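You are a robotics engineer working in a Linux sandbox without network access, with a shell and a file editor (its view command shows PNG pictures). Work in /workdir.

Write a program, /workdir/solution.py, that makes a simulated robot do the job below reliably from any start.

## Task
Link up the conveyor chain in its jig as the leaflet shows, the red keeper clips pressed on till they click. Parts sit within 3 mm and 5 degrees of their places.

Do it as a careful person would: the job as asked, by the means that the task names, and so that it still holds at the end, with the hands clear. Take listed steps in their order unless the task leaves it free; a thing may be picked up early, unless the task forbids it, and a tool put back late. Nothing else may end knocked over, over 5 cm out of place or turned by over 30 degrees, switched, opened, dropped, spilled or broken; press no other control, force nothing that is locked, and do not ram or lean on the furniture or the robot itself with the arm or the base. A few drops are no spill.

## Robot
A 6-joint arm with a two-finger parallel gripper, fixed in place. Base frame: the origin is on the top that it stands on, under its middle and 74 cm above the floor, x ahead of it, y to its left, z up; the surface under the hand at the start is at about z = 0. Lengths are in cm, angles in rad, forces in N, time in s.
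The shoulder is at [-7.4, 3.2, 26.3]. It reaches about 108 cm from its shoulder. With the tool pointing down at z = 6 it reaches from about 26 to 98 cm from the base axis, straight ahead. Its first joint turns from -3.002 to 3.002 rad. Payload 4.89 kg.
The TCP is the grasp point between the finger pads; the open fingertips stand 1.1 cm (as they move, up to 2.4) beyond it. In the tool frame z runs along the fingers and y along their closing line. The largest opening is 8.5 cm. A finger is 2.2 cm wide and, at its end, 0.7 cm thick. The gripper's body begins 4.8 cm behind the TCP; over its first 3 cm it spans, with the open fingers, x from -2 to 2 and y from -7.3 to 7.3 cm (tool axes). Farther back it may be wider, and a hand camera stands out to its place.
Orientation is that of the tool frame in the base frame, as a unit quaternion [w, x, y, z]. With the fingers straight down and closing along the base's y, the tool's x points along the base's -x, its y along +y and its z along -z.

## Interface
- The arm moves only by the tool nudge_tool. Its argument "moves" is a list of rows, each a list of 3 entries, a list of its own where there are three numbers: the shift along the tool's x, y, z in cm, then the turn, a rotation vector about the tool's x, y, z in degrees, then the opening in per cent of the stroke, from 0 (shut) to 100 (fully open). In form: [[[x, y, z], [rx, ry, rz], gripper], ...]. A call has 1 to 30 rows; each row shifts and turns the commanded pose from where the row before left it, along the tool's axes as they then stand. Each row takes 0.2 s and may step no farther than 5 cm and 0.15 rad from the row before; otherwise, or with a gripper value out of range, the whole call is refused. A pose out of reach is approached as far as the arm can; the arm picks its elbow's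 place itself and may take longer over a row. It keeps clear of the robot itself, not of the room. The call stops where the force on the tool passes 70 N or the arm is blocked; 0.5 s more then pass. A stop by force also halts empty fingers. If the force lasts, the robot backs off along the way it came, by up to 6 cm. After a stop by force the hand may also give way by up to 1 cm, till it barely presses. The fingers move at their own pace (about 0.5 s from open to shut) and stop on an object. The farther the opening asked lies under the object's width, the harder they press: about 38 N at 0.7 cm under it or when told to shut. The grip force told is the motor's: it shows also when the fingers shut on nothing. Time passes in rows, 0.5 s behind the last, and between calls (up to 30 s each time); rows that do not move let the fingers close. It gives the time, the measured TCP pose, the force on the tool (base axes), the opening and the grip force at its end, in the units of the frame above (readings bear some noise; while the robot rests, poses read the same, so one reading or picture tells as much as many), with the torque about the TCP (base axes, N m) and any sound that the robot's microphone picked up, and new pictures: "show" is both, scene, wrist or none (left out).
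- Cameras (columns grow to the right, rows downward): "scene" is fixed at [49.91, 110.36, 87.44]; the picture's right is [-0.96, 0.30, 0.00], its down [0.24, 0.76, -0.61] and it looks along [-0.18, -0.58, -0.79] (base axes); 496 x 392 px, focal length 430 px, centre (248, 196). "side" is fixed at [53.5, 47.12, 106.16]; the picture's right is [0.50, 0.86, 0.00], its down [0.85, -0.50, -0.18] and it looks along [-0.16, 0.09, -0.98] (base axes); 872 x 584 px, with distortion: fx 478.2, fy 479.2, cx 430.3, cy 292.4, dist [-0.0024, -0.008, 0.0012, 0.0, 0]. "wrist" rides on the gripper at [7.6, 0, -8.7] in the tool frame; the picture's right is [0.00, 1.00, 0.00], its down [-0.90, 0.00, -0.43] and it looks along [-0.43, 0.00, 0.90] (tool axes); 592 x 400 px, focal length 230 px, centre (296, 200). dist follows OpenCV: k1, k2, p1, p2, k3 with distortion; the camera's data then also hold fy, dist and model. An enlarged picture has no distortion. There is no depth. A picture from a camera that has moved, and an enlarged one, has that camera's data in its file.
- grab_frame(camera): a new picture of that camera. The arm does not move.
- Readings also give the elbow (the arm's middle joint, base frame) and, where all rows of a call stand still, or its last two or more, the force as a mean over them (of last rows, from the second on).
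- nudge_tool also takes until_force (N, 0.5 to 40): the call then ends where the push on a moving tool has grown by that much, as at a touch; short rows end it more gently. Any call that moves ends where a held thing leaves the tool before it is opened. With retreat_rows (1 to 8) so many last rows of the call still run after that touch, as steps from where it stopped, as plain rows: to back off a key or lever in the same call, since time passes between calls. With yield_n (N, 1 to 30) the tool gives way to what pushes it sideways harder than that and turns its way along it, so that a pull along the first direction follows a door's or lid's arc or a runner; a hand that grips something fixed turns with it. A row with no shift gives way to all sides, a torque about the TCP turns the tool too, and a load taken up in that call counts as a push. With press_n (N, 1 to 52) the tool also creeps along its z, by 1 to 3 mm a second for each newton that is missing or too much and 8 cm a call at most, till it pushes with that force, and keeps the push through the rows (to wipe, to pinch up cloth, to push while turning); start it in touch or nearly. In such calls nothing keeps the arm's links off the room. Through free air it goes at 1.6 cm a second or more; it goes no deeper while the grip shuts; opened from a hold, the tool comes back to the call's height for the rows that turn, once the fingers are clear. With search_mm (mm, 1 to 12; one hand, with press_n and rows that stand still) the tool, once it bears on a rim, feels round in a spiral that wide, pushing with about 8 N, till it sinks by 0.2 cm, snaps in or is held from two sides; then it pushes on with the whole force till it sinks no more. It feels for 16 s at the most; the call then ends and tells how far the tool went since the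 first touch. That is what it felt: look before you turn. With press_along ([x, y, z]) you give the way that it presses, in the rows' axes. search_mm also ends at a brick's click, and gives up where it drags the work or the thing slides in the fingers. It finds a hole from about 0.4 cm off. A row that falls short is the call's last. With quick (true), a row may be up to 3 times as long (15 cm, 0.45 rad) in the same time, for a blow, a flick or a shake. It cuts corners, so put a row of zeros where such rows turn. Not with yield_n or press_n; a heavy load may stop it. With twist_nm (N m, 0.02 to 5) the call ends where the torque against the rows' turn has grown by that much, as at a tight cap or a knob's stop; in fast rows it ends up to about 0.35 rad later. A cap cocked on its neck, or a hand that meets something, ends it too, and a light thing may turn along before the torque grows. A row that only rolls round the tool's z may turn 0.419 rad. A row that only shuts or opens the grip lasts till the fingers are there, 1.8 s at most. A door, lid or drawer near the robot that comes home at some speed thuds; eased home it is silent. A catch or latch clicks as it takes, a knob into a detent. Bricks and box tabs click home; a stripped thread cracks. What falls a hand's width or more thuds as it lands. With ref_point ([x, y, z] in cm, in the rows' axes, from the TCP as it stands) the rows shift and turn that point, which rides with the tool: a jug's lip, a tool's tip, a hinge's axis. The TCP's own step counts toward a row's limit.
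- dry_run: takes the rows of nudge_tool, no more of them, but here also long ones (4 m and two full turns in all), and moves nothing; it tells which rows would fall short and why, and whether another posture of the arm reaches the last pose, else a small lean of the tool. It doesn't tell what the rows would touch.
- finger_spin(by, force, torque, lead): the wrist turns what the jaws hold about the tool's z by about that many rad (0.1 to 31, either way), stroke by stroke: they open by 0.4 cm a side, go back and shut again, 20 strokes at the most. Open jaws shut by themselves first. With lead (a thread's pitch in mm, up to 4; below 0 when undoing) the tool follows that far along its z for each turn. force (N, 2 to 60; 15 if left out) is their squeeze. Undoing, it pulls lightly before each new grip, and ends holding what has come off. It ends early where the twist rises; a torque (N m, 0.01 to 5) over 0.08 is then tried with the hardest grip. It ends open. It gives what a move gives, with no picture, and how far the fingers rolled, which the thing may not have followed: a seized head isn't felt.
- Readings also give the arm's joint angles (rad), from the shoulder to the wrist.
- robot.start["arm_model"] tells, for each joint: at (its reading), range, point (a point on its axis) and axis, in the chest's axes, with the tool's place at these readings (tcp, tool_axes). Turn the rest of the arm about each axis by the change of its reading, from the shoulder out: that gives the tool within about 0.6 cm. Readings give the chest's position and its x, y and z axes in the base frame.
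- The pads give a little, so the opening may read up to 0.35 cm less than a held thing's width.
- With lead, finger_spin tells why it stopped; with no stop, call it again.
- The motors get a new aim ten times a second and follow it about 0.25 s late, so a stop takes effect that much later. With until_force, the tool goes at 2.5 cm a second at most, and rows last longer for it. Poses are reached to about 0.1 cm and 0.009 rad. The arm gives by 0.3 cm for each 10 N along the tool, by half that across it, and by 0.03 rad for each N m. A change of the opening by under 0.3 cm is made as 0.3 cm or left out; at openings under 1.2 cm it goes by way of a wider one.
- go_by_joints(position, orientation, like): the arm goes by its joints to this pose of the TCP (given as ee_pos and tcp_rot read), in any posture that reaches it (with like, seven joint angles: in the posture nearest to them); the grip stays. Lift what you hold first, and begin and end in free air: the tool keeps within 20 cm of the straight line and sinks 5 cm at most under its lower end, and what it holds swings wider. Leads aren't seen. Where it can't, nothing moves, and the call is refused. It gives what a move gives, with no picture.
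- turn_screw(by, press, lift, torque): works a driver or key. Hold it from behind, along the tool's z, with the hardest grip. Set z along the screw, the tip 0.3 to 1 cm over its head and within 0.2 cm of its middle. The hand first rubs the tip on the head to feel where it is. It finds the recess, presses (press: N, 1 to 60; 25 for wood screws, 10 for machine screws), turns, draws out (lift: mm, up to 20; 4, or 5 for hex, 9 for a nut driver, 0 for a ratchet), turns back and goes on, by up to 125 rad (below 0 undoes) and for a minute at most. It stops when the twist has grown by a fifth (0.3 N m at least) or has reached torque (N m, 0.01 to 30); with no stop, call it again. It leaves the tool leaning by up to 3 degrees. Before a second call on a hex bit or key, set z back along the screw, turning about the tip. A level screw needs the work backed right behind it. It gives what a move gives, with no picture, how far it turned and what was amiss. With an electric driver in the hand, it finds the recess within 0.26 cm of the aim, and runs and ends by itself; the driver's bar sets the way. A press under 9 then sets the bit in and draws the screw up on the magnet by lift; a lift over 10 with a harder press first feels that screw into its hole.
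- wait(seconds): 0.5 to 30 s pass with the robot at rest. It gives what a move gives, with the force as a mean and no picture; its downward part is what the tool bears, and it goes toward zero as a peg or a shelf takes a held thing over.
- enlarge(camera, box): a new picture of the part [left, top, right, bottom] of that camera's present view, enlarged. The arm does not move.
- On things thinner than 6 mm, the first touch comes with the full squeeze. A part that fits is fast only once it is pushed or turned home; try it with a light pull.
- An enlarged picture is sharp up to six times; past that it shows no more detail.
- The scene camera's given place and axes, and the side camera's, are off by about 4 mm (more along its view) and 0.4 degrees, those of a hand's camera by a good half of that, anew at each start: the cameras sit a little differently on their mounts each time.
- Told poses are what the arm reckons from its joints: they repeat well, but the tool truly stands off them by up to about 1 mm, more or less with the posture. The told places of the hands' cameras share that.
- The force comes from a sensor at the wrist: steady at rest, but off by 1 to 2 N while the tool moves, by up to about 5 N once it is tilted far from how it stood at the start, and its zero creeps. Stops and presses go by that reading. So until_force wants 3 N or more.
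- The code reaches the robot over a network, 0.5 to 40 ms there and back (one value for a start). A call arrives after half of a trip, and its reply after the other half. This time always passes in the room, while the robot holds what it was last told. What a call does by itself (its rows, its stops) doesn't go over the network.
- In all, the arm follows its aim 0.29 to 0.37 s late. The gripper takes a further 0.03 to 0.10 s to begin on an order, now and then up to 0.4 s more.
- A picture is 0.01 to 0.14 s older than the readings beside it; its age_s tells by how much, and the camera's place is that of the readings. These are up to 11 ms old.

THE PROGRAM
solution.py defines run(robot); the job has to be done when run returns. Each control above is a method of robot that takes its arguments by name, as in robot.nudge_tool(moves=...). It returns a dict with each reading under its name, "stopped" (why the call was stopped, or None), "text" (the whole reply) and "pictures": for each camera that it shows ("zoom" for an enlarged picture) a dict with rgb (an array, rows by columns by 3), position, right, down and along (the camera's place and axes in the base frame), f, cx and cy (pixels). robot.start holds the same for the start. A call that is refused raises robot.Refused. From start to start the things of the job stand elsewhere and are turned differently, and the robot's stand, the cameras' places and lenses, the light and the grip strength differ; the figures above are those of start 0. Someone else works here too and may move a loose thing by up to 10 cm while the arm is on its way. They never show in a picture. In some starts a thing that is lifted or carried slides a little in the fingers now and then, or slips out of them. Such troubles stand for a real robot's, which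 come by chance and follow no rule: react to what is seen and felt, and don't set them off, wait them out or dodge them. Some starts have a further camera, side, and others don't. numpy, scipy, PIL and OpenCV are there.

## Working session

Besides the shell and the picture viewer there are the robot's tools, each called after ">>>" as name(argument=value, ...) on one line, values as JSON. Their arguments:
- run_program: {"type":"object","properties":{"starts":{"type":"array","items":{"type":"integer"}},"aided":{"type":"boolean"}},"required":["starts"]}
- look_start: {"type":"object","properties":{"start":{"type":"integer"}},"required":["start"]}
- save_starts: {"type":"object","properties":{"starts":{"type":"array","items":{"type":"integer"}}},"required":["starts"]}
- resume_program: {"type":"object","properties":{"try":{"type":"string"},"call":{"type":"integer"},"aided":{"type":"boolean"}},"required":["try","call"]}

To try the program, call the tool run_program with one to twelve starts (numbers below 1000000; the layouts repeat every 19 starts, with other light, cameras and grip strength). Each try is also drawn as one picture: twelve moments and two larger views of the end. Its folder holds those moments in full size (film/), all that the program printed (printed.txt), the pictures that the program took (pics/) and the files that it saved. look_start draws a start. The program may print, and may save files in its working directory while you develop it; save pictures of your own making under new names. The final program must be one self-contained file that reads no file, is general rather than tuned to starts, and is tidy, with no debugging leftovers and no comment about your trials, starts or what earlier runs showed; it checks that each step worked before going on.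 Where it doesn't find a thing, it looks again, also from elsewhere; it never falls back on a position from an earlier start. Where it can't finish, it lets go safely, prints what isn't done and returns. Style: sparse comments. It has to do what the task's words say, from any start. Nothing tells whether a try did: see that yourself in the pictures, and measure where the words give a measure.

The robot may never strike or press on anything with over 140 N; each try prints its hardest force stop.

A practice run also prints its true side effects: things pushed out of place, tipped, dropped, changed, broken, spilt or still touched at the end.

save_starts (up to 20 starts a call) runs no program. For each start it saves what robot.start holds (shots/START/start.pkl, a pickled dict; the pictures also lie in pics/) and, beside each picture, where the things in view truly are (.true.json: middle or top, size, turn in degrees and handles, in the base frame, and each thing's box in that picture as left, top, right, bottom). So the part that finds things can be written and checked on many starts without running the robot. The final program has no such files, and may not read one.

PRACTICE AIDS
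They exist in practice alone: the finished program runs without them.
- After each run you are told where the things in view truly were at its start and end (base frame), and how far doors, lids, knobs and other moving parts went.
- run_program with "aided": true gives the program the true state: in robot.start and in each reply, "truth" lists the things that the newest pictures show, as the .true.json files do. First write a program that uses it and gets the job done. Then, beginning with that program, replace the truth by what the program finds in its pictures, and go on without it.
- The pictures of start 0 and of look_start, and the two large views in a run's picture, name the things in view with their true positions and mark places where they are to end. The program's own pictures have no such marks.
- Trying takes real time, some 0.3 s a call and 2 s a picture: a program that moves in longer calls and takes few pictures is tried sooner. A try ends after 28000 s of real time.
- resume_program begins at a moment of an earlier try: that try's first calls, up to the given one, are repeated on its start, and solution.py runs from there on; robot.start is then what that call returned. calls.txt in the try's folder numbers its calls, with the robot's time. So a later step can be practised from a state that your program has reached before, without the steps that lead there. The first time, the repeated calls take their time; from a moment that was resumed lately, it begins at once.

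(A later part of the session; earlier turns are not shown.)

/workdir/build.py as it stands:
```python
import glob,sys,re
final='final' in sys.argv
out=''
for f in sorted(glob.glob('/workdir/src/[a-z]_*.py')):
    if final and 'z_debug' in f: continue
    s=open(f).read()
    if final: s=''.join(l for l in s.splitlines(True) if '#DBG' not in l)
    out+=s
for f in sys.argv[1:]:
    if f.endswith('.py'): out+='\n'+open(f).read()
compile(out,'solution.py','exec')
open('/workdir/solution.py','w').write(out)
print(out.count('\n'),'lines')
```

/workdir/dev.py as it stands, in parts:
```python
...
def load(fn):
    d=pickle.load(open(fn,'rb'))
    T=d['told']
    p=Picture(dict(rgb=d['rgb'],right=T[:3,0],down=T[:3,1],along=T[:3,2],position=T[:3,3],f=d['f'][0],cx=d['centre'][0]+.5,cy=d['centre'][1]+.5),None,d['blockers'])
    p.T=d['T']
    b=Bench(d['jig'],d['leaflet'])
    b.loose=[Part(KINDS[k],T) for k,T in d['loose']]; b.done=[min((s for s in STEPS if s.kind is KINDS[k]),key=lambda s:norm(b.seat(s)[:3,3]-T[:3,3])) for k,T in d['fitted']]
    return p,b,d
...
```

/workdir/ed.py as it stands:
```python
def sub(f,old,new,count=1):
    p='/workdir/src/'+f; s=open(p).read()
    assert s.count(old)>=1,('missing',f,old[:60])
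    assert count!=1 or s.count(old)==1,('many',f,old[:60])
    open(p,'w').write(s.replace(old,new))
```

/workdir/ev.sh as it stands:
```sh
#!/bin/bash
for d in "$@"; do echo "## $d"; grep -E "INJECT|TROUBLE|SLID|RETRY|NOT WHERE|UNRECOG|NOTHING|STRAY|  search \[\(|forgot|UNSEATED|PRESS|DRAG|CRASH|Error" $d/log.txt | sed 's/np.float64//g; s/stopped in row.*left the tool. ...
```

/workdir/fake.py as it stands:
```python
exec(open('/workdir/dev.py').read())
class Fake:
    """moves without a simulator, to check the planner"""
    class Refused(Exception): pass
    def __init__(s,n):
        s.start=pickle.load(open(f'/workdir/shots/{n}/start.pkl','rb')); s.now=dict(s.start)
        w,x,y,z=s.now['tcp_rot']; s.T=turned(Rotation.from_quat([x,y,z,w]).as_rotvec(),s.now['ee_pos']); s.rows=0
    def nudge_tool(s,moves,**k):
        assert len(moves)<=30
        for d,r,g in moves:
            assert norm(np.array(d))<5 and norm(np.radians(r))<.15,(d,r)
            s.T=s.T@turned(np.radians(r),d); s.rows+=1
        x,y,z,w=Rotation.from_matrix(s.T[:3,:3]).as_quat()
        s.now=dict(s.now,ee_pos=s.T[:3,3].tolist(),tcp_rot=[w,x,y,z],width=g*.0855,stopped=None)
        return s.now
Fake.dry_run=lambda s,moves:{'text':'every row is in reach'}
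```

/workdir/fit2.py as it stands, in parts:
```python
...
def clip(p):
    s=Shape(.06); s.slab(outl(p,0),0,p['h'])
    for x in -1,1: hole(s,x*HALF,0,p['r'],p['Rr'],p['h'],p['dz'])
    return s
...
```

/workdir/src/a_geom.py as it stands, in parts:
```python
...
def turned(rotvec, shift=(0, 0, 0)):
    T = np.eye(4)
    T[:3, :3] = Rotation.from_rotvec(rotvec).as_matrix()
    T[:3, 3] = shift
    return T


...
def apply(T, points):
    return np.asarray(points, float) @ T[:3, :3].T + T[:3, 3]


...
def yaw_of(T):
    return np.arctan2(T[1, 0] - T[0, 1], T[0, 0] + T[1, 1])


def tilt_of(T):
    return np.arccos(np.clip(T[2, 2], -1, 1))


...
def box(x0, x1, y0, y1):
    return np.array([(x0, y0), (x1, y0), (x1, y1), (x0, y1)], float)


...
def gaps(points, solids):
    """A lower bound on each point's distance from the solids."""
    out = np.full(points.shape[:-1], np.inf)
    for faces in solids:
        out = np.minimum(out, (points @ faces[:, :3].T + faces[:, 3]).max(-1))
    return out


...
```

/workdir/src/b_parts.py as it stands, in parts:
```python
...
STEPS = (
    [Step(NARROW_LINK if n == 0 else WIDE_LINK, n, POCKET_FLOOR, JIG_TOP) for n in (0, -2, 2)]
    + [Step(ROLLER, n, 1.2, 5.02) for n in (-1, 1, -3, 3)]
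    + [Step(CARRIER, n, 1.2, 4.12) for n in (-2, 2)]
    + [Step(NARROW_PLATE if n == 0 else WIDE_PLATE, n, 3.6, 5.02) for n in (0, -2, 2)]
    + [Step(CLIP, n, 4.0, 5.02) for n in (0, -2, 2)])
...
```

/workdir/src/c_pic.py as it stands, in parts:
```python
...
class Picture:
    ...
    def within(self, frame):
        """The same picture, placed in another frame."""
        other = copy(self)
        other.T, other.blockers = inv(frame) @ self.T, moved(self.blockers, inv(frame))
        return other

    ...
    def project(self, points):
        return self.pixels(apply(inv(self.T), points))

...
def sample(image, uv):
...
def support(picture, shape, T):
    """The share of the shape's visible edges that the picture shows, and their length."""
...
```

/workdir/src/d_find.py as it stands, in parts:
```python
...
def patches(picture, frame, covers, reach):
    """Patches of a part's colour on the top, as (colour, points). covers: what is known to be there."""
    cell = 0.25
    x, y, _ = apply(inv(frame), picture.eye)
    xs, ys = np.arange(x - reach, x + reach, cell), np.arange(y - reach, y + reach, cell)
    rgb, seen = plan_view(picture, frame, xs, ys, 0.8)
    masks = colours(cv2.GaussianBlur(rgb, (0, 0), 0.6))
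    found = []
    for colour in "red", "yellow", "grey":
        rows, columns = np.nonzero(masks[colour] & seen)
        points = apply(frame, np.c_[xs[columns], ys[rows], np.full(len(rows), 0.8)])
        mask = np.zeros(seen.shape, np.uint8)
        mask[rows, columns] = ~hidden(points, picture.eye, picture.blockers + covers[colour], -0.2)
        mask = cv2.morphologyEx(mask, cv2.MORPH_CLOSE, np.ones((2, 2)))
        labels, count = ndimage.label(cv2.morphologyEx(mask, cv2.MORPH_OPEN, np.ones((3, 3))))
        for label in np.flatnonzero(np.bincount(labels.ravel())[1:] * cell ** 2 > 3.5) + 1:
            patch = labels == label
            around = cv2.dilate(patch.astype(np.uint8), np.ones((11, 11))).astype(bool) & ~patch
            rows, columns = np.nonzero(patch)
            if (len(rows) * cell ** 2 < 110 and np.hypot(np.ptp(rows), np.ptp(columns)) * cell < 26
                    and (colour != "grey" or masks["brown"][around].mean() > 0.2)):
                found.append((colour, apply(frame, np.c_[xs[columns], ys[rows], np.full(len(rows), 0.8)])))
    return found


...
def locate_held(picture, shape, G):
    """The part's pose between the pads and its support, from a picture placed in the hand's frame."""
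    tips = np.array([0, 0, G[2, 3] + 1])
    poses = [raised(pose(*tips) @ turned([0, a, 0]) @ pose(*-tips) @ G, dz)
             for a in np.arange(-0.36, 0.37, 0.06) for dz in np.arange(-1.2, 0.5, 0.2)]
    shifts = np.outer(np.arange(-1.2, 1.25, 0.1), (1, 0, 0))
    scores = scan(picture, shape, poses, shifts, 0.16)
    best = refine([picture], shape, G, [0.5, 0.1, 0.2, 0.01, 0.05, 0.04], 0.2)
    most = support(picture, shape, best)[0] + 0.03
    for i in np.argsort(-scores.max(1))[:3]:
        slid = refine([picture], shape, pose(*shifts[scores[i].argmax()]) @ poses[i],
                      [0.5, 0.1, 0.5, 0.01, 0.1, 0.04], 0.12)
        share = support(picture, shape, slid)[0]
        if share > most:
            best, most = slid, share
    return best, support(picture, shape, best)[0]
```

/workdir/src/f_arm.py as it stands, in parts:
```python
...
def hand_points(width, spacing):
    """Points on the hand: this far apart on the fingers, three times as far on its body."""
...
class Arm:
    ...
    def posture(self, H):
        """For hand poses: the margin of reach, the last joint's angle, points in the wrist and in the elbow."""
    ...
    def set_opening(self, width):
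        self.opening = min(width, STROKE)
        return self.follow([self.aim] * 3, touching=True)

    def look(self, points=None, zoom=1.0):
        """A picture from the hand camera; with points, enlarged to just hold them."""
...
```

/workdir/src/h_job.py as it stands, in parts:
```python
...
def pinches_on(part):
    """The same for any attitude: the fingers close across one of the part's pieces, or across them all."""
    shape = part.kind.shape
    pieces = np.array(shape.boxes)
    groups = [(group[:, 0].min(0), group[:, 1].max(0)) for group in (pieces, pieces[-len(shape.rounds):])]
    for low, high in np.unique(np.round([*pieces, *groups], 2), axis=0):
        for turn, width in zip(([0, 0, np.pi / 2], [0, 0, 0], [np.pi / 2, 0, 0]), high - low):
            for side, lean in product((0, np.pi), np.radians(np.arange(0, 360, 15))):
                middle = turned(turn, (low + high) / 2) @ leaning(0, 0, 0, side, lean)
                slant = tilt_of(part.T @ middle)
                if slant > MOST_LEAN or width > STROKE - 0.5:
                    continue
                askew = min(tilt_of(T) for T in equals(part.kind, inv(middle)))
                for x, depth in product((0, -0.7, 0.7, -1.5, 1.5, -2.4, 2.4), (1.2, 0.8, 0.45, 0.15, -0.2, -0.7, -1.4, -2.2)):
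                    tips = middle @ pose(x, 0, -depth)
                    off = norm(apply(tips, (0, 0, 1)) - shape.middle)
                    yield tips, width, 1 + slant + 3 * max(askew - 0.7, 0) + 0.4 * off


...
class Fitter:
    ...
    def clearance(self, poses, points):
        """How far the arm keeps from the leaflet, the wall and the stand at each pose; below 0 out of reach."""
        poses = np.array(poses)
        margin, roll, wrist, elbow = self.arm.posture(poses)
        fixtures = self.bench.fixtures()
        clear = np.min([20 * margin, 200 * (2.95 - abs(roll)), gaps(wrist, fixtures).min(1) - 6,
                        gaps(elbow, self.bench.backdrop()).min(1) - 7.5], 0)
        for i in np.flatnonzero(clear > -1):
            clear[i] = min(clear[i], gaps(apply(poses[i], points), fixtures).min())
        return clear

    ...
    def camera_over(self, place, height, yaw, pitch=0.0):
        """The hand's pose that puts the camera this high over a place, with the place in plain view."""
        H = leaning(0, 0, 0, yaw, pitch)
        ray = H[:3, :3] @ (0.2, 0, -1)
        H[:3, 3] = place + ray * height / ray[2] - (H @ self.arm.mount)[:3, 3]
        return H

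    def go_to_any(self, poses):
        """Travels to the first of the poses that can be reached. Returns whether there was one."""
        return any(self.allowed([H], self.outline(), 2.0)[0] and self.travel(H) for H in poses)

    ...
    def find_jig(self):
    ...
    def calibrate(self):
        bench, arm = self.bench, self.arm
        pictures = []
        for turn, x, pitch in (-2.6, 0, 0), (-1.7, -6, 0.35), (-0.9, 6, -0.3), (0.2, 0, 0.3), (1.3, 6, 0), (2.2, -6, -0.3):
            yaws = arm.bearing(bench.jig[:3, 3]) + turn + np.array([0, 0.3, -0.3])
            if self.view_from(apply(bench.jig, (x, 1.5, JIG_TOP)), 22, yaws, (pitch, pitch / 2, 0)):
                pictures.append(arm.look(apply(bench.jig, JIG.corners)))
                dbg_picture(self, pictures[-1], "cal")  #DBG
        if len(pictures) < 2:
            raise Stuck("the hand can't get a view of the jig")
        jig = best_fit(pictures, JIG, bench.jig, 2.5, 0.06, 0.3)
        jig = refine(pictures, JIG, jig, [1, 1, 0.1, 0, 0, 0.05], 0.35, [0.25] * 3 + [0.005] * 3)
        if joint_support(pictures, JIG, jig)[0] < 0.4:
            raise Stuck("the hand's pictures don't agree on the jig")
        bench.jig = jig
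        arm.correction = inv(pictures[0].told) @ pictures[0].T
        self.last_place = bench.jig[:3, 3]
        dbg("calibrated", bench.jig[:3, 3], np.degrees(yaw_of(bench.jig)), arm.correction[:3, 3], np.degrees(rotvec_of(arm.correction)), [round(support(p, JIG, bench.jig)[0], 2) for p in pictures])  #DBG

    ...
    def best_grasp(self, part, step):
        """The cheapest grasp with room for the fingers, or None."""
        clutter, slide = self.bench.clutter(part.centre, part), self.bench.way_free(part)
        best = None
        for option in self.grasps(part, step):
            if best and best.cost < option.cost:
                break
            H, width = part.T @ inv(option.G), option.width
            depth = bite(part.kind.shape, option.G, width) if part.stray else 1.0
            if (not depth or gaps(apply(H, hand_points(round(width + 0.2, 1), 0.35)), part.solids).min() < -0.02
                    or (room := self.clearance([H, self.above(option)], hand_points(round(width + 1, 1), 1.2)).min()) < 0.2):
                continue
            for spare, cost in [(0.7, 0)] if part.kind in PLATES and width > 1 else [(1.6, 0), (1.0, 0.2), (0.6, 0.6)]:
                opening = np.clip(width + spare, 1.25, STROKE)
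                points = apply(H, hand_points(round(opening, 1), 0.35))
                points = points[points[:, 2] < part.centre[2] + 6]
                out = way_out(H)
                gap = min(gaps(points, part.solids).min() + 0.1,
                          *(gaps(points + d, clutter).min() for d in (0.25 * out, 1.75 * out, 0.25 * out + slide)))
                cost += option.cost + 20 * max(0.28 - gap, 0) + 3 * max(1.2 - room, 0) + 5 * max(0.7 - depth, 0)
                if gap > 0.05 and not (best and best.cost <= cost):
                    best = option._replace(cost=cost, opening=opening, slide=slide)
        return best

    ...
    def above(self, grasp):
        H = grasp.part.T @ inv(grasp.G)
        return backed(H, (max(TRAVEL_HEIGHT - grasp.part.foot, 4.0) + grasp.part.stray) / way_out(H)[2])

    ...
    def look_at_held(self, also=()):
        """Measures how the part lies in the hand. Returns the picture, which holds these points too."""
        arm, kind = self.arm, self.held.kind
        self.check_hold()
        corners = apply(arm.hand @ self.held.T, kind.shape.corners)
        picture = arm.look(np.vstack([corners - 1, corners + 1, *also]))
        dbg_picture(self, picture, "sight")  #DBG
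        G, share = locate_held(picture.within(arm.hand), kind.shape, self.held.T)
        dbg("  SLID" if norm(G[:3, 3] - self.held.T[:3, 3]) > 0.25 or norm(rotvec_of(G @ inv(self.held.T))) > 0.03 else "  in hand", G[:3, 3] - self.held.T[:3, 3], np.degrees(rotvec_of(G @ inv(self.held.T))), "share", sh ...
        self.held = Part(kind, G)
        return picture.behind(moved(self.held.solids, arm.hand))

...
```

```bash
cd /workdir && grep -B12 "was blocked" runs/029_start114/log.txt | grep -E "pick |search" | sed 's/np.float64//g' | cut -c1-230; grep -A2 "\[190| 814\]" runs/029_start114/log.txt | cut -c1-200; cat > t42.py <<'E'
exec(open('/workdir/fake.py').read())
p,b,d=load('runs/029_start114/p047_sight.pkl')
r=Fake(0); f=Fitter(r); f.bench=b
H=d['hand'].copy(); H[:3,3]=[38.15,61.38,5.81]
print(H, np.degrees(tilt_of(H)))
m,roll,wr,el=f.arm.posture(H); print(m,roll); print(wr); print(el); print(f.arm.axis)
print(f.clearance([H],hand_points(2.4,1.2)))
E
python t42.py; ls runs/029_start114/film | head -20
```

```text
[170| 715]   search [('roller link', (21.0)), ('wide side plate', 0.0)] [15.179 61.818  2.29 ] jig [6.866 7.432 2.168] tilt 84.793
[170| 739]   search [('wide side plate', 0.0)]
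[171| 761] pick roller link STRAY [15.179 61.818  2.29 ] -34.214 w 2.4 cost 5.828 open 4.0 direct False lean 5.41 askew 90.0 slide [0. 0. 0.]
[190| 814]    call 13 {'until_force': 4} t 613.9 hand [41.47 63.21  3.84] F [-0.9  1.4  0.9] w 2.4  {}
[190| 814]   parked [40.604 64.029  0.122] dz -0.011 lean 54.431 tilt 35.525 drop 0.794
[192| 817] ===== roller link 1
[193| 821]    picture 49 close
[[-0.768 -0.374 -0.519 38.15 ]
 [ 0.64  -0.449 -0.624 61.38 ]
 [ 0.001 -0.812  0.584  5.81 ]
 [ 0.     0.     0.     1.   ]] 54.263905602186135
27.716244650116888 -1.5556482377352345
[[27.662 48.776 17.608]
 [25.585 46.281 19.944]
 [21.961 41.699 11.828]
 [27.452 37.356 11.828]
 [31.373 34.255 11.828]]
[[30.102 30.471 31.065]
 [28.556 26.905 50.301]
 [14.438 38.071 50.301]]
[ 6.01  0.01 26.31]
[14.855]
00_0s.png
01_42s.png
02_98s.png
03_139s.png
04_276s.png
05_385s.png
06_627s.png
07_862s.png
08_1089s.png
09_1276s.png
10_1593s.png
11_1852s.png
```

```bash
cd /workdir && python - <<'E'
from ed import sub
sub('h_job.py','''        """How far the arm keeps from the leaflet, the wall and the stand at each pose; below 0 out of reach."""''','''        """How far the arm keeps from the leaflet, the wall, the stand and the work; below 0 out of reach."""''')
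sub('h_job.py','''gaps(wrist, fixtures).min(1) - 6,
                        gaps(elbow''','''gaps(wrist, fixtures).min(1) - 6,
                        wrist[..., 2].min(1) - 13, gaps(elbow''')
E
cat t34.py | head -30; time python t34.py 2>&1 | tail -25 | cut -c1-200
```

```text
import sys; a=sys.argv[1:]; sys.argv=sys.argv[:1]
exec(open('fake.py').read())
def dbg(*a): pass
dbg_picture=dbg_call=lambda *a,**k:None
import os
if not os.path.exists('tmp/benches.pkl'):
    out={}
    for s in range(19):
        j=Fitter(Fake(s)); j.find_jig(); out[s]=(j.bench.jig,j.bench.leaflet)
    pickle.dump(out,open('tmp/benches.pkl','wb'))
B=pickle.load(open('tmp/benches.pkl','rb'))
K={k.name:k for k in KINDS}
def parts(s):
    out=[]
    for n,c,y in truth(s):
        k=K[n]; z=1.2 if k in PLATES else 0
        out.append(Part(k,pose(c[0],c[1],z,y)@pose(*-k.shape.middle[:2])))
    return out
if __name__=='__main__':
  for s in range(19):
    j=Fitter(Fake(s)); j.bench=b=Bench(*B[s]); b.loose=parts(s); line_=[]
    for q in b.loose:
        step=next(x for x in STEPS if x.kind is q.kind)
        g=j.best_grasp(q,step)
        if not g: line_.append(f'NONE {q.kind.name} {q.centre[:2].round(0)}')
        elif g.cost>2.9 or (not g.direct and q.kind in PLATES): line_.append(f'{q.kind.name[:8]} {q.centre[:2].round(0)} c{g.cost:.1f} w{g.width:.1f} l{np.degrees(tilt_of(g.G)):.0f}')
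    print(s,len(b.loose),'jig',b.jig[:2,3].round(0),round(np.degrees(yaw_of(b.jig))),'|'.join(line_),flush=True)
0 15 jig [22. 55.] 90 wide pin [ 6. 24.] c3.9 w5.9 l35
1 15 jig [ 58. -19.] -45 roller l [ 91. -45.] c5.9 w7.9 l16|keeper c [73. -7.] c4.0 w1.8 l0
2 15 jig [ 55. -13.] 0 narrow p [21. -4.] c3.9 w5.9 l35|keeper c [ 35. -18.] c3.9 w1.8 l16
3 15 jig [51. 27.] 45 
4 15 jig [ 58. -19.] -45 
5 15 jig [22. 55.] 90 
6 15 jig [ 55. -12.] 0 vee carr [32.  4.] c2.9 w4.8 l16
7 15 jig [23. 55.] 90 roller l [11. 93.] c4.8 w2.9 l16|vee carr [-5. 28.] c4.5 w4.8 l16
8 15 jig [ 58. -20.] -45 
9 15 jig [ 58. -20.] -45 
10 15 jig [20. 59.] 45 keeper c [ 6. 71.] c4.0 w1.8 l0
11 15 jig [ 55. -27.] -180 
12 15 jig [ 55. -12.] 0 
13 15 jig [ 54. -17.] 0 vee carr [23. -5.] c3.5 w4.8 l28
14 15 jig [ 59. -19.] -45 roller l [ 97. -36.] c3.2 w2.3 l22
15 15 jig [ 54. -17.] 0 wide pin [23. -7.] c3.2 w5.9 l22
16 15 jig [ 55. -27.] 180 
17 15 jig [13. 55.] 90 
18 15 jig [ 27. -55.] -90 wide pin [  8. -29.] c4.6 w0.8 l10|roller l [ 35. -96.] c5.5 w2.9 l28
real	0m34.444s
user	0m34.369s
sys	0m0.056s
```

```bash
cd /workdir && python build.py final && grep -n -i -E "dbg|debug|trial|start [0-9]|pickle|open\(|truth" solution.py; echo "--- comments"; grep -n "#" solution.py | grep -v "# -----"; echo "--- unused"; python - <<'E'
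import ast,re,collections
src=open('solution.py').read(); t=ast.parse(src)
names=collections.Counter(re.findall(r'[A-Za-z_]\w*',src))
for n in ast.walk(t):
    if isinstance(n,(ast.FunctionDef,ast.ClassDef)) and names[n.name]<2: print('def',n.name)
    if isinstance(n,ast.Attribute) and isinstance(n.ctx,ast.Store) and names[n.attr]<2: print('attr',n.attr)
    if isinstance(n,ast.alias) and names[(n.asname or n.name).split('.')[0]]<2: print('import',n.name)
for n in t.body:
    if isinstance(n,ast.Assign):
        for x in ast.walk(n.targets[0]):
            if isinstance(x,ast.Name) and names[x.id]<2: print('const',x.id)
for f in ast.walk(t):
    if isinstance(f,ast.FunctionDef):
        st={x.id for x in ast.walk(f) if isinstance(x,ast.Name) and isinstance(x.ctx,ast.Store)}|{a.arg for a in f.args.args}
        ld={x.id for x in ast.walk(f) if isinstance(x,ast.Name) and isinstance(x.ctx,ast.Load)}
        u=st-ld-{'_','self'}
        if u: print(f.name,u)
L=src.splitlines(); print(len(L), 'long', [(i+1,len(l)) for i,l in enumerate(L) if len(l)>120])
E
```

```text
1868 lines
--- comments
327:# A grip: the hand's place and turn on the part, the width between the pads, the height of the
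328:# fingertips over the underside, and its cost. Parts are only fitted in grips that cost under 1.
330:# face: y and z of a plain spot on top of the part.
331:# symmetric: the same after half a turn; reversible: the same upside down.
365:# The leaflet's steps 2 to 6: part, place along the chain in pitches, height of its underside,
366:# and the height of the pins or the rim that it has to pass.
719:        # From straight above, a pin looks like a hole.
867:# The hand's frame is the tool's turned upright: z from the fingertips toward the wrist,
868:# y along the closing line, the camera on its -x side.
970:        # The forearm meets the stand's post where the first joint passes -1.87.
1232:# G is the part's pose in the hand. A direct grasp is one in which the part can be fitted.
1311:    # ---- getting about
1377:    # ---- learning the bench
1473:    # ---- picking up
1612:            # A thin plate is only caught with the fingertips down on what it lies on.
1617:            # The fingertips reach farther as they close.
1697:    # ---- fitting
1791:    # ---- the whole job
1815:            # The fall lies a few rows back.
--- unused
patches {'count'}
look_at_held {'share'}
1868 long [(1267, 126), (1397, 123), (1505, 125)]
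```

```bash
cd /workdir && python - <<'E'
from ed import sub
sub('d_find.py','labels, count = ndimage.label','labels, _ = ndimage.label')
sub('d_find.py','''pose between the pads and its support, from''','''pose between the pads, from''')
sub('d_find.py','''    return best, support(picture, shape, best)[0]''','''    return best''')
sub('h_job.py','G, share = locate_held(','G = locate_held(')
sub('h_job.py','"share", share)','"share", support(picture.within(arm.hand), kind.shape, G)[0])')
sub('h_job.py','''                for x, depth in product((0, -0.7, 0.7, -1.5, 1.5, -2.4, 2.4), (1.2, 0.8, 0.45, 0.15, -0.2, -0.7, -1.4, -2.2)):
''','''                for x, depth in product((0, -0.7, 0.7, -1.5, 1.5, -2.4, 2.4),
                                        (1.2, 0.8, 0.45, 0.15, -0.2, -0.7, -1.4, -2.2)):
''')
sub('h_job.py','''        for turn, x, pitch in (-2.6, 0, 0), (-1.7, -6, 0.35), (-0.9, 6, -0.3), (0.2, 0, 0.3), (1.3, 6, 0), (2.2, -6, -0.3):
''','''        for turn, x, pitch in ((-2.6, 0, 0), (-1.7, -6, 0.35), (-0.9, 6, -0.3),
                               (0.2, 0, 0.3), (1.3, 6, 0), (2.2, -6, -0.3)):
''')
sub('h_job.py','''            if (not depth or gaps(apply(H, hand_points(round(width + 0.2, 1), 0.35)), part.solids).min() < -0.02
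                    or (room := self.clearance([H, self.above(option)], hand_points(round(width + 1, 1), 1.2)).min()) < 0.2):
                continue
''','''            if not depth or gaps(apply(H, hand_points(round(width + 0.2, 1), 0.35)), part.solids).min() < -0.02:
                continue
            room = self.clearance([H, self.above(option)], hand_points(round(width + 1, 1), 1.2)).min()
            if room < 0.2:
                continue
''')
E
python build.py final; ls pics tmp | head -60; ls runs/029_start116/pics | head -3
```

```text
1872 lines
pics:

tmp:
C12.pkl
J.pkl
a.png
b.png
benches.pkl
c.png
o1.txt
o2.txt
scene0.png
scene1.png
stray_31:38.pkl
stray_31:47.pkl
stray_33:45.pkl
stray_33:51.pkl
stray_33:57.pkl
stray_34:24.pkl
stray_34:29.pkl
stray_34:34.pkl
stray_35:26.pkl
stray_35:32.pkl
stray_35:38.pkl
stray_36:27.pkl
stray_36:33.pkl
stray_36:39.pkl
stray_39:50.pkl
stray_39:55.pkl
stray_39:60.pkl
stray_40:43.pkl
stray_40:49.pkl
stray_40:55.pkl
stray_42:43.pkl
stray_42:48.pkl
stray_42:53.pkl
stray_43:35.pkl
stray_43:40.pkl
stray_43:45.pkl
stray_44:38.pkl
stray_44:43.pkl
stray_46:53.pkl
wrist0.png
wrist1.png
000_scene.json
000_scene.png
000_side.json
```

```bash
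cd /workdir && cat > exp8.py <<'E'
def _work(self):
    arm = self.arm
    self.find_jig(); arm.set_opening(0)
    b = self.bench
    face = b.leaflet @ turned([np.radians(60), 0, 0], (0, 0.1, 0.5))
    c = apply(face, (0, 15, 0))
    poses = [self.camera_over(c, h, yaw_of(b.jig) + t, p) for h in (20, 26) for p in (0.7, 0.5, 0.3) for t in (np.pi / 2,)]
    print(self.go_to_any(poses))
    p = arm.look(apply(face, np.c_[box(-21, 21, 0, 30), np.zeros(4)]))
    g = np.stack(np.meshgrid(np.arange(-21, 21, 0.035), np.arange(30, 0, -0.035), [0.0]), -1)[:, :, 0]
    cv2.imwrite("leaflet.png", np.clip(sample(p.rgb, p.project(apply(face, g))), 0, 255).astype(np.uint8)[..., ::-1])
    b.done = list(STEPS)
Fitter.work = _work
E
python build.py exp8.py
```

```text
1948 lines
```

>>> run_program(starts=[101,113])

```text
start 101: the program ran to its end; ended at 6 s after 5 calls; force stops 0; side effects: none; picture: runs/030_start101/film.png
truly, at the start (base frame, cm): wide pin link middle [32.3, -30.9, 2.1], turned -92.0 degrees; wide side plate middle [44.5, 1.0, 1.4], turned 0.0 degrees; narrow pin link middle [38.1, -23.5, 2.1], turned -96.0 degrees; narrow side plate middle [53.5, 1.6, 1.4], turned 2.0 degrees; wide pin link middle [28.3, -7.8, 2.1], turned -119.0 degrees; wide side plate middle [65.5, 1.0, 1.4], turned 0.0 degrees; black roller link middle [80.0, -31.6, 1.2], turned -115.0 degrees; black roller link middle [77.4, -21.3, 1.2], turned -11.0 degrees; black roller link middle [88.4, -16.3, 1.2], turned 4.0 degrees; black roller link middle [86.3, -1.4, 1.2], turned -63.0 degrees; yellow vee carrier middle [32.4, 4.0, 1.2], turned -156.0 degrees; yellow vee carrier middle [85.2, 10.5, 1.2], turned 36.0 degrees; red keeper clip middle [65.3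, -34.1, 0.5], turned 83.0 degrees; red keeper clip middle [74.5, 0.5, 0.5], turned 121.0 degrees; red keeper clip middle [47.3, -25.8, 0.5], turned 162.0 degrees; leaflet middle [51.4, 21.1, 13.3], turned 0.0 degrees
truly, at the end (base frame, cm): wide pin link middle [32.3, -30.9, 2.1], turned -92.0 degrees; wide side plate middle [44.5, 1.0, 1.4], turned 0.0 degrees; narrow pin link middle [38.1, -23.5, 2.1], turned -96.0 degrees; narrow side plate middle [53.5, 1.6, 1.4], turned 2.0 degrees; wide pin link middle [28.3, -7.8, 2.1], turned -119.0 degrees; wide side plate middle [65.5, 1.0, 1.4], turned 0.0 degrees; black roller link middle [80.0, -31.6, 1.2], turned -115.0 degrees; black roller link middle [77.4, -21.3, 1.2], turned -11.0 degrees; black roller link middle [88.4, -16.3, 1.2], turned 4.0 degrees; black roller link middle [86.3, -1.4, 1.2], turned -63.0 degrees; yellow vee carrier middle [32.4, 4.0, 1.2], turned -156.0 degrees; yellow vee carrier middle [85.2, 10.5, 1.2], turned 36.0 degrees; red keeper clip middle [65.3, -34.1, 0.5], turned 83.0 degrees; red keeper clip middle [74.5, 0.5, 0.5], turned 121.0 degrees; red keeper clip middle [47.3, -25.8, 0.5], turned 162.0 degrees; leaflet middle [51.4, 21.1, 13.3], turned 0.0 degrees
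False
The chain is linked up and its three clips are on.

start 113: the program ran to its end; ended at 6 s after 5 calls; force stops 0; side effects: none; picture: runs/030_start113/film.png
truly, at the start (base frame, cm): wide pin link middle [22.1, -26.4, 2.1], turned -9.0 degrees; wide side plate middle [41.6, -44.4, 1.4], turned -96.0 degrees; narrow pin link middle [8.3, -41.8, 2.1], turned -130.0 degrees; narrow side plate middle [41.4, -55.2, 1.4], turned -86.0 degrees; wide pin link middle [8.2, -28.7, 2.1], turned -84.0 degrees; wide side plate middle [40.8, -65.0, 1.4], turned -87.0 degrees; black roller link middle [19.2, -84.2, 1.2], turned -72.0 degrees; black roller link middle [23.1, -94.2, 1.2], turned -79.0 degrees; black roller link middle [16.7, -70.1, 1.2], turned -50.0 degrees; black roller link middle [35.0, -95.5, 1.2], turned 53.0 degrees; yellow vee carrier middle [38.7, -20.9, 1.2], turned -81.0 degrees; yellow vee carrier middle [47.9, -81.2, 1.2], turned -171.0 degrees; red keeper clip middle [15.9, -60.7, 0.5], turned -126.0 degrees; red keeper clip middle [20.0, -47.1, 0.5], turned -81.0 degrees; red keeper clip middle [34.1, -84.1, 0.5], turned -38.0 degrees; leaflet middle [61.0, -53.4, 13.3], turned -91.0 degrees
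truly, at the end (base frame, cm): wide pin link middle [22.1, -26.4, 2.1], turned -9.0 degrees; wide side plate middle [41.6, -44.4, 1.4], turned -96.0 degrees; narrow pin link middle [8.3, -41.8, 2.1], turned -130.0 degrees; narrow side plate middle [41.4, -55.2, 1.4], turned -86.0 degrees; wide pin link middle [8.2, -28.7, 2.1], turned -84.0 degrees; wide side plate middle [40.8, -65.0, 1.4], turned -87.0 degrees; black roller link middle [19.2, -84.2, 1.2], turned -72.0 degrees; black roller link middle [23.1, -94.2, 1.2], turned -79.0 degrees; black roller link middle [16.7, -70.1, 1.2], turned -50.0 degrees; black roller link middle [35.0, -95.5, 1.2], turned 53.0 degrees; yellow vee carrier middle [38.7, -20.9, 1.2], turned -81.0 degrees; yellow vee carrier middle [47.9, -81.2, 1.2], turned -171.0 degrees; red keeper clip middle [15.9, -60.7, 0.5], turned -126.0 degrees; red keeper clip middle [20.0, -47.1, 0.5], turned -81.0 degrees; red keeper clip middle [34.1, -84.1, 0.5], turned -38.0 degrees; leaflet middle [61.0, -53.4, 13.3], turned -91.0 degrees
False
The chain is linked up and its three clips are on.
```

```bash
cd /workdir && sed -i 's/for h in (20, 26) for p in (0.7, 0.5, 0.3) for t in (np.pi \/ 2,)\]/for h in (24, 30, 36) for p in (0.2, -0.2, 0, -0.5) for t in (-np.pi \/ 2, np.pi \/ 2)]\n    poses = sorted(poses, key=lambda H: -apply(inv(face), (H @ arm.mount)[:3, 3])[2] \/ norm((H @ arm.mount)[:3, 3] - c))/' exp8.py && python build.py exp8.py
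```

```text
1949 lines
```

>>> run_program(starts=[113])

```text
start 113: the program ran to its end; ended at 9 s after 7 calls; force stops 0; side effects: none; picture: runs/031_start113/film.png
truly, at the start (base frame, cm): wide pin link middle [22.1, -26.4, 2.1], turned -9.0 degrees; wide side plate middle [41.6, -44.4, 1.4], turned -96.0 degrees; narrow pin link middle [8.3, -41.8, 2.1], turned -130.0 degrees; narrow side plate middle [41.4, -55.2, 1.4], turned -86.0 degrees; wide pin link middle [8.2, -28.7, 2.1], turned -84.0 degrees; wide side plate middle [40.8, -65.0, 1.4], turned -87.0 degrees; black roller link middle [19.2, -84.2, 1.2], turned -72.0 degrees; black roller link middle [23.1, -94.2, 1.2], turned -79.0 degrees; black roller link middle [16.7, -70.1, 1.2], turned -50.0 degrees; black roller link middle [35.0, -95.5, 1.2], turned 53.0 degrees; yellow vee carrier middle [38.7, -20.9, 1.2], turned -81.0 degrees; yellow vee carrier middle [47.9, -81.2, 1.2], turned -171.0 degrees; red keeper clip middle [15.9, -60.7, 0.5], turned -126.0 degrees; red keeper clip middle [20.0, -47.1, 0.5], turned -81.0 degrees; red keeper clip middle [34.1, -84.1, 0.5], turned -38.0 degrees; leaflet middle [61.0, -53.4, 13.3], turned -91.0 degrees
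truly, at the end (base frame, cm): wide pin link middle [22.1, -26.4, 2.1], turned -9.0 degrees; wide side plate middle [41.6, -44.4, 1.4], turned -96.0 degrees; narrow pin link middle [8.3, -41.8, 2.1], turned -130.0 degrees; narrow side plate middle [41.4, -55.2, 1.4], turned -86.0 degrees; wide pin link middle [8.2, -28.7, 2.1], turned -84.0 degrees; wide side plate middle [40.8, -65.0, 1.4], turned -87.0 degrees; black roller link middle [19.2, -84.2, 1.2], turned -72.0 degrees; black roller link middle [23.1, -94.2, 1.2], turned -79.0 degrees; black roller link middle [16.7, -70.1, 1.2], turned -50.0 degrees; black roller link middle [35.0, -95.5, 1.2], turned 53.0 degrees; yellow vee carrier middle [38.7, -20.9, 1.2], turned -81.0 degrees; yellow vee carrier middle [47.9, -81.2, 1.2], turned -171.0 degrees; red keeper clip middle [15.9, -60.7, 0.5], turned -126.0 degrees; red keeper clip middle [20.0, -47.1, 0.5], turned -81.0 degrees; red keeper clip middle [34.1, -84.1, 0.5], turned -38.0 degrees; leaflet middle [61.0, -53.4, 13.3], turned -91.0 degrees
True
The chain is linked up and its three clips are on.
```

View /workdir/runs/031_start113/leaflet.png

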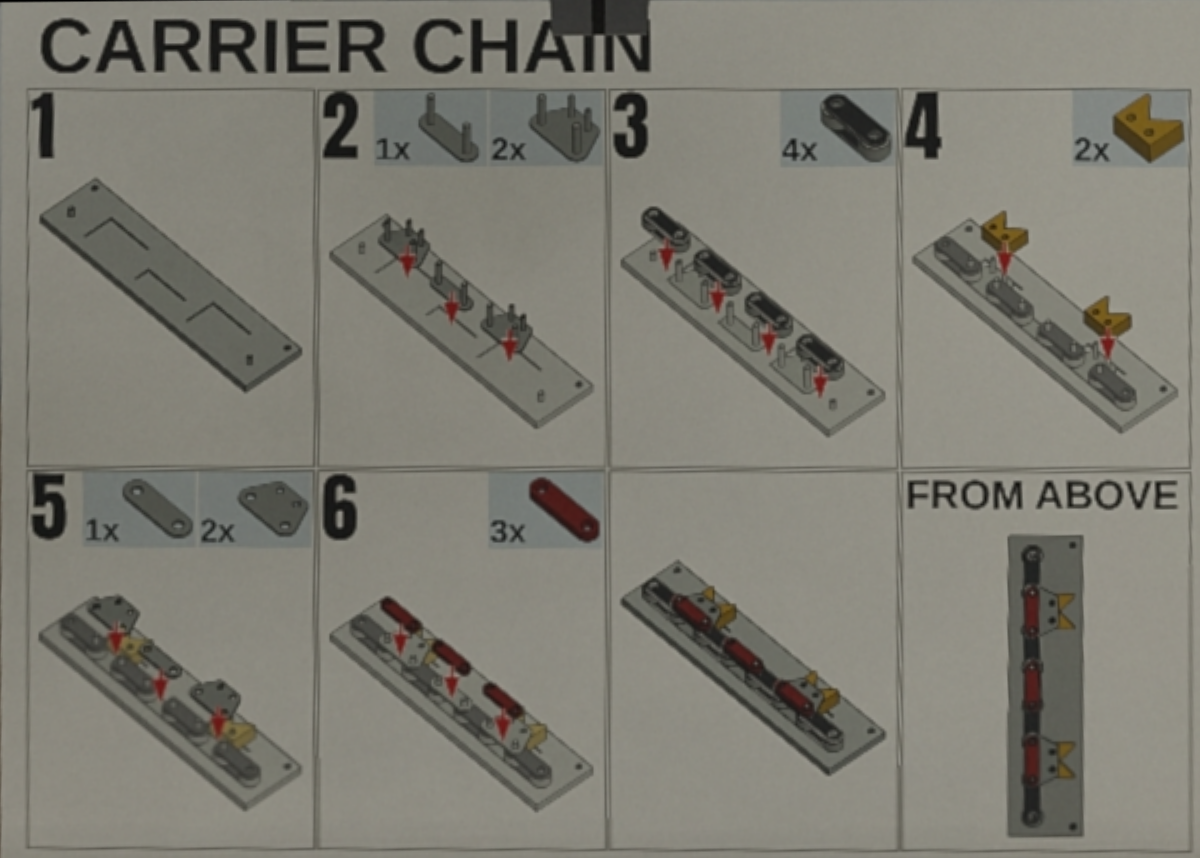

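```bash
cd /workdir && python build.py final && md5sum solution.py
```

```text
1872 lines
1409937e49754d4855d79c3c1e879ace  solution.py
```

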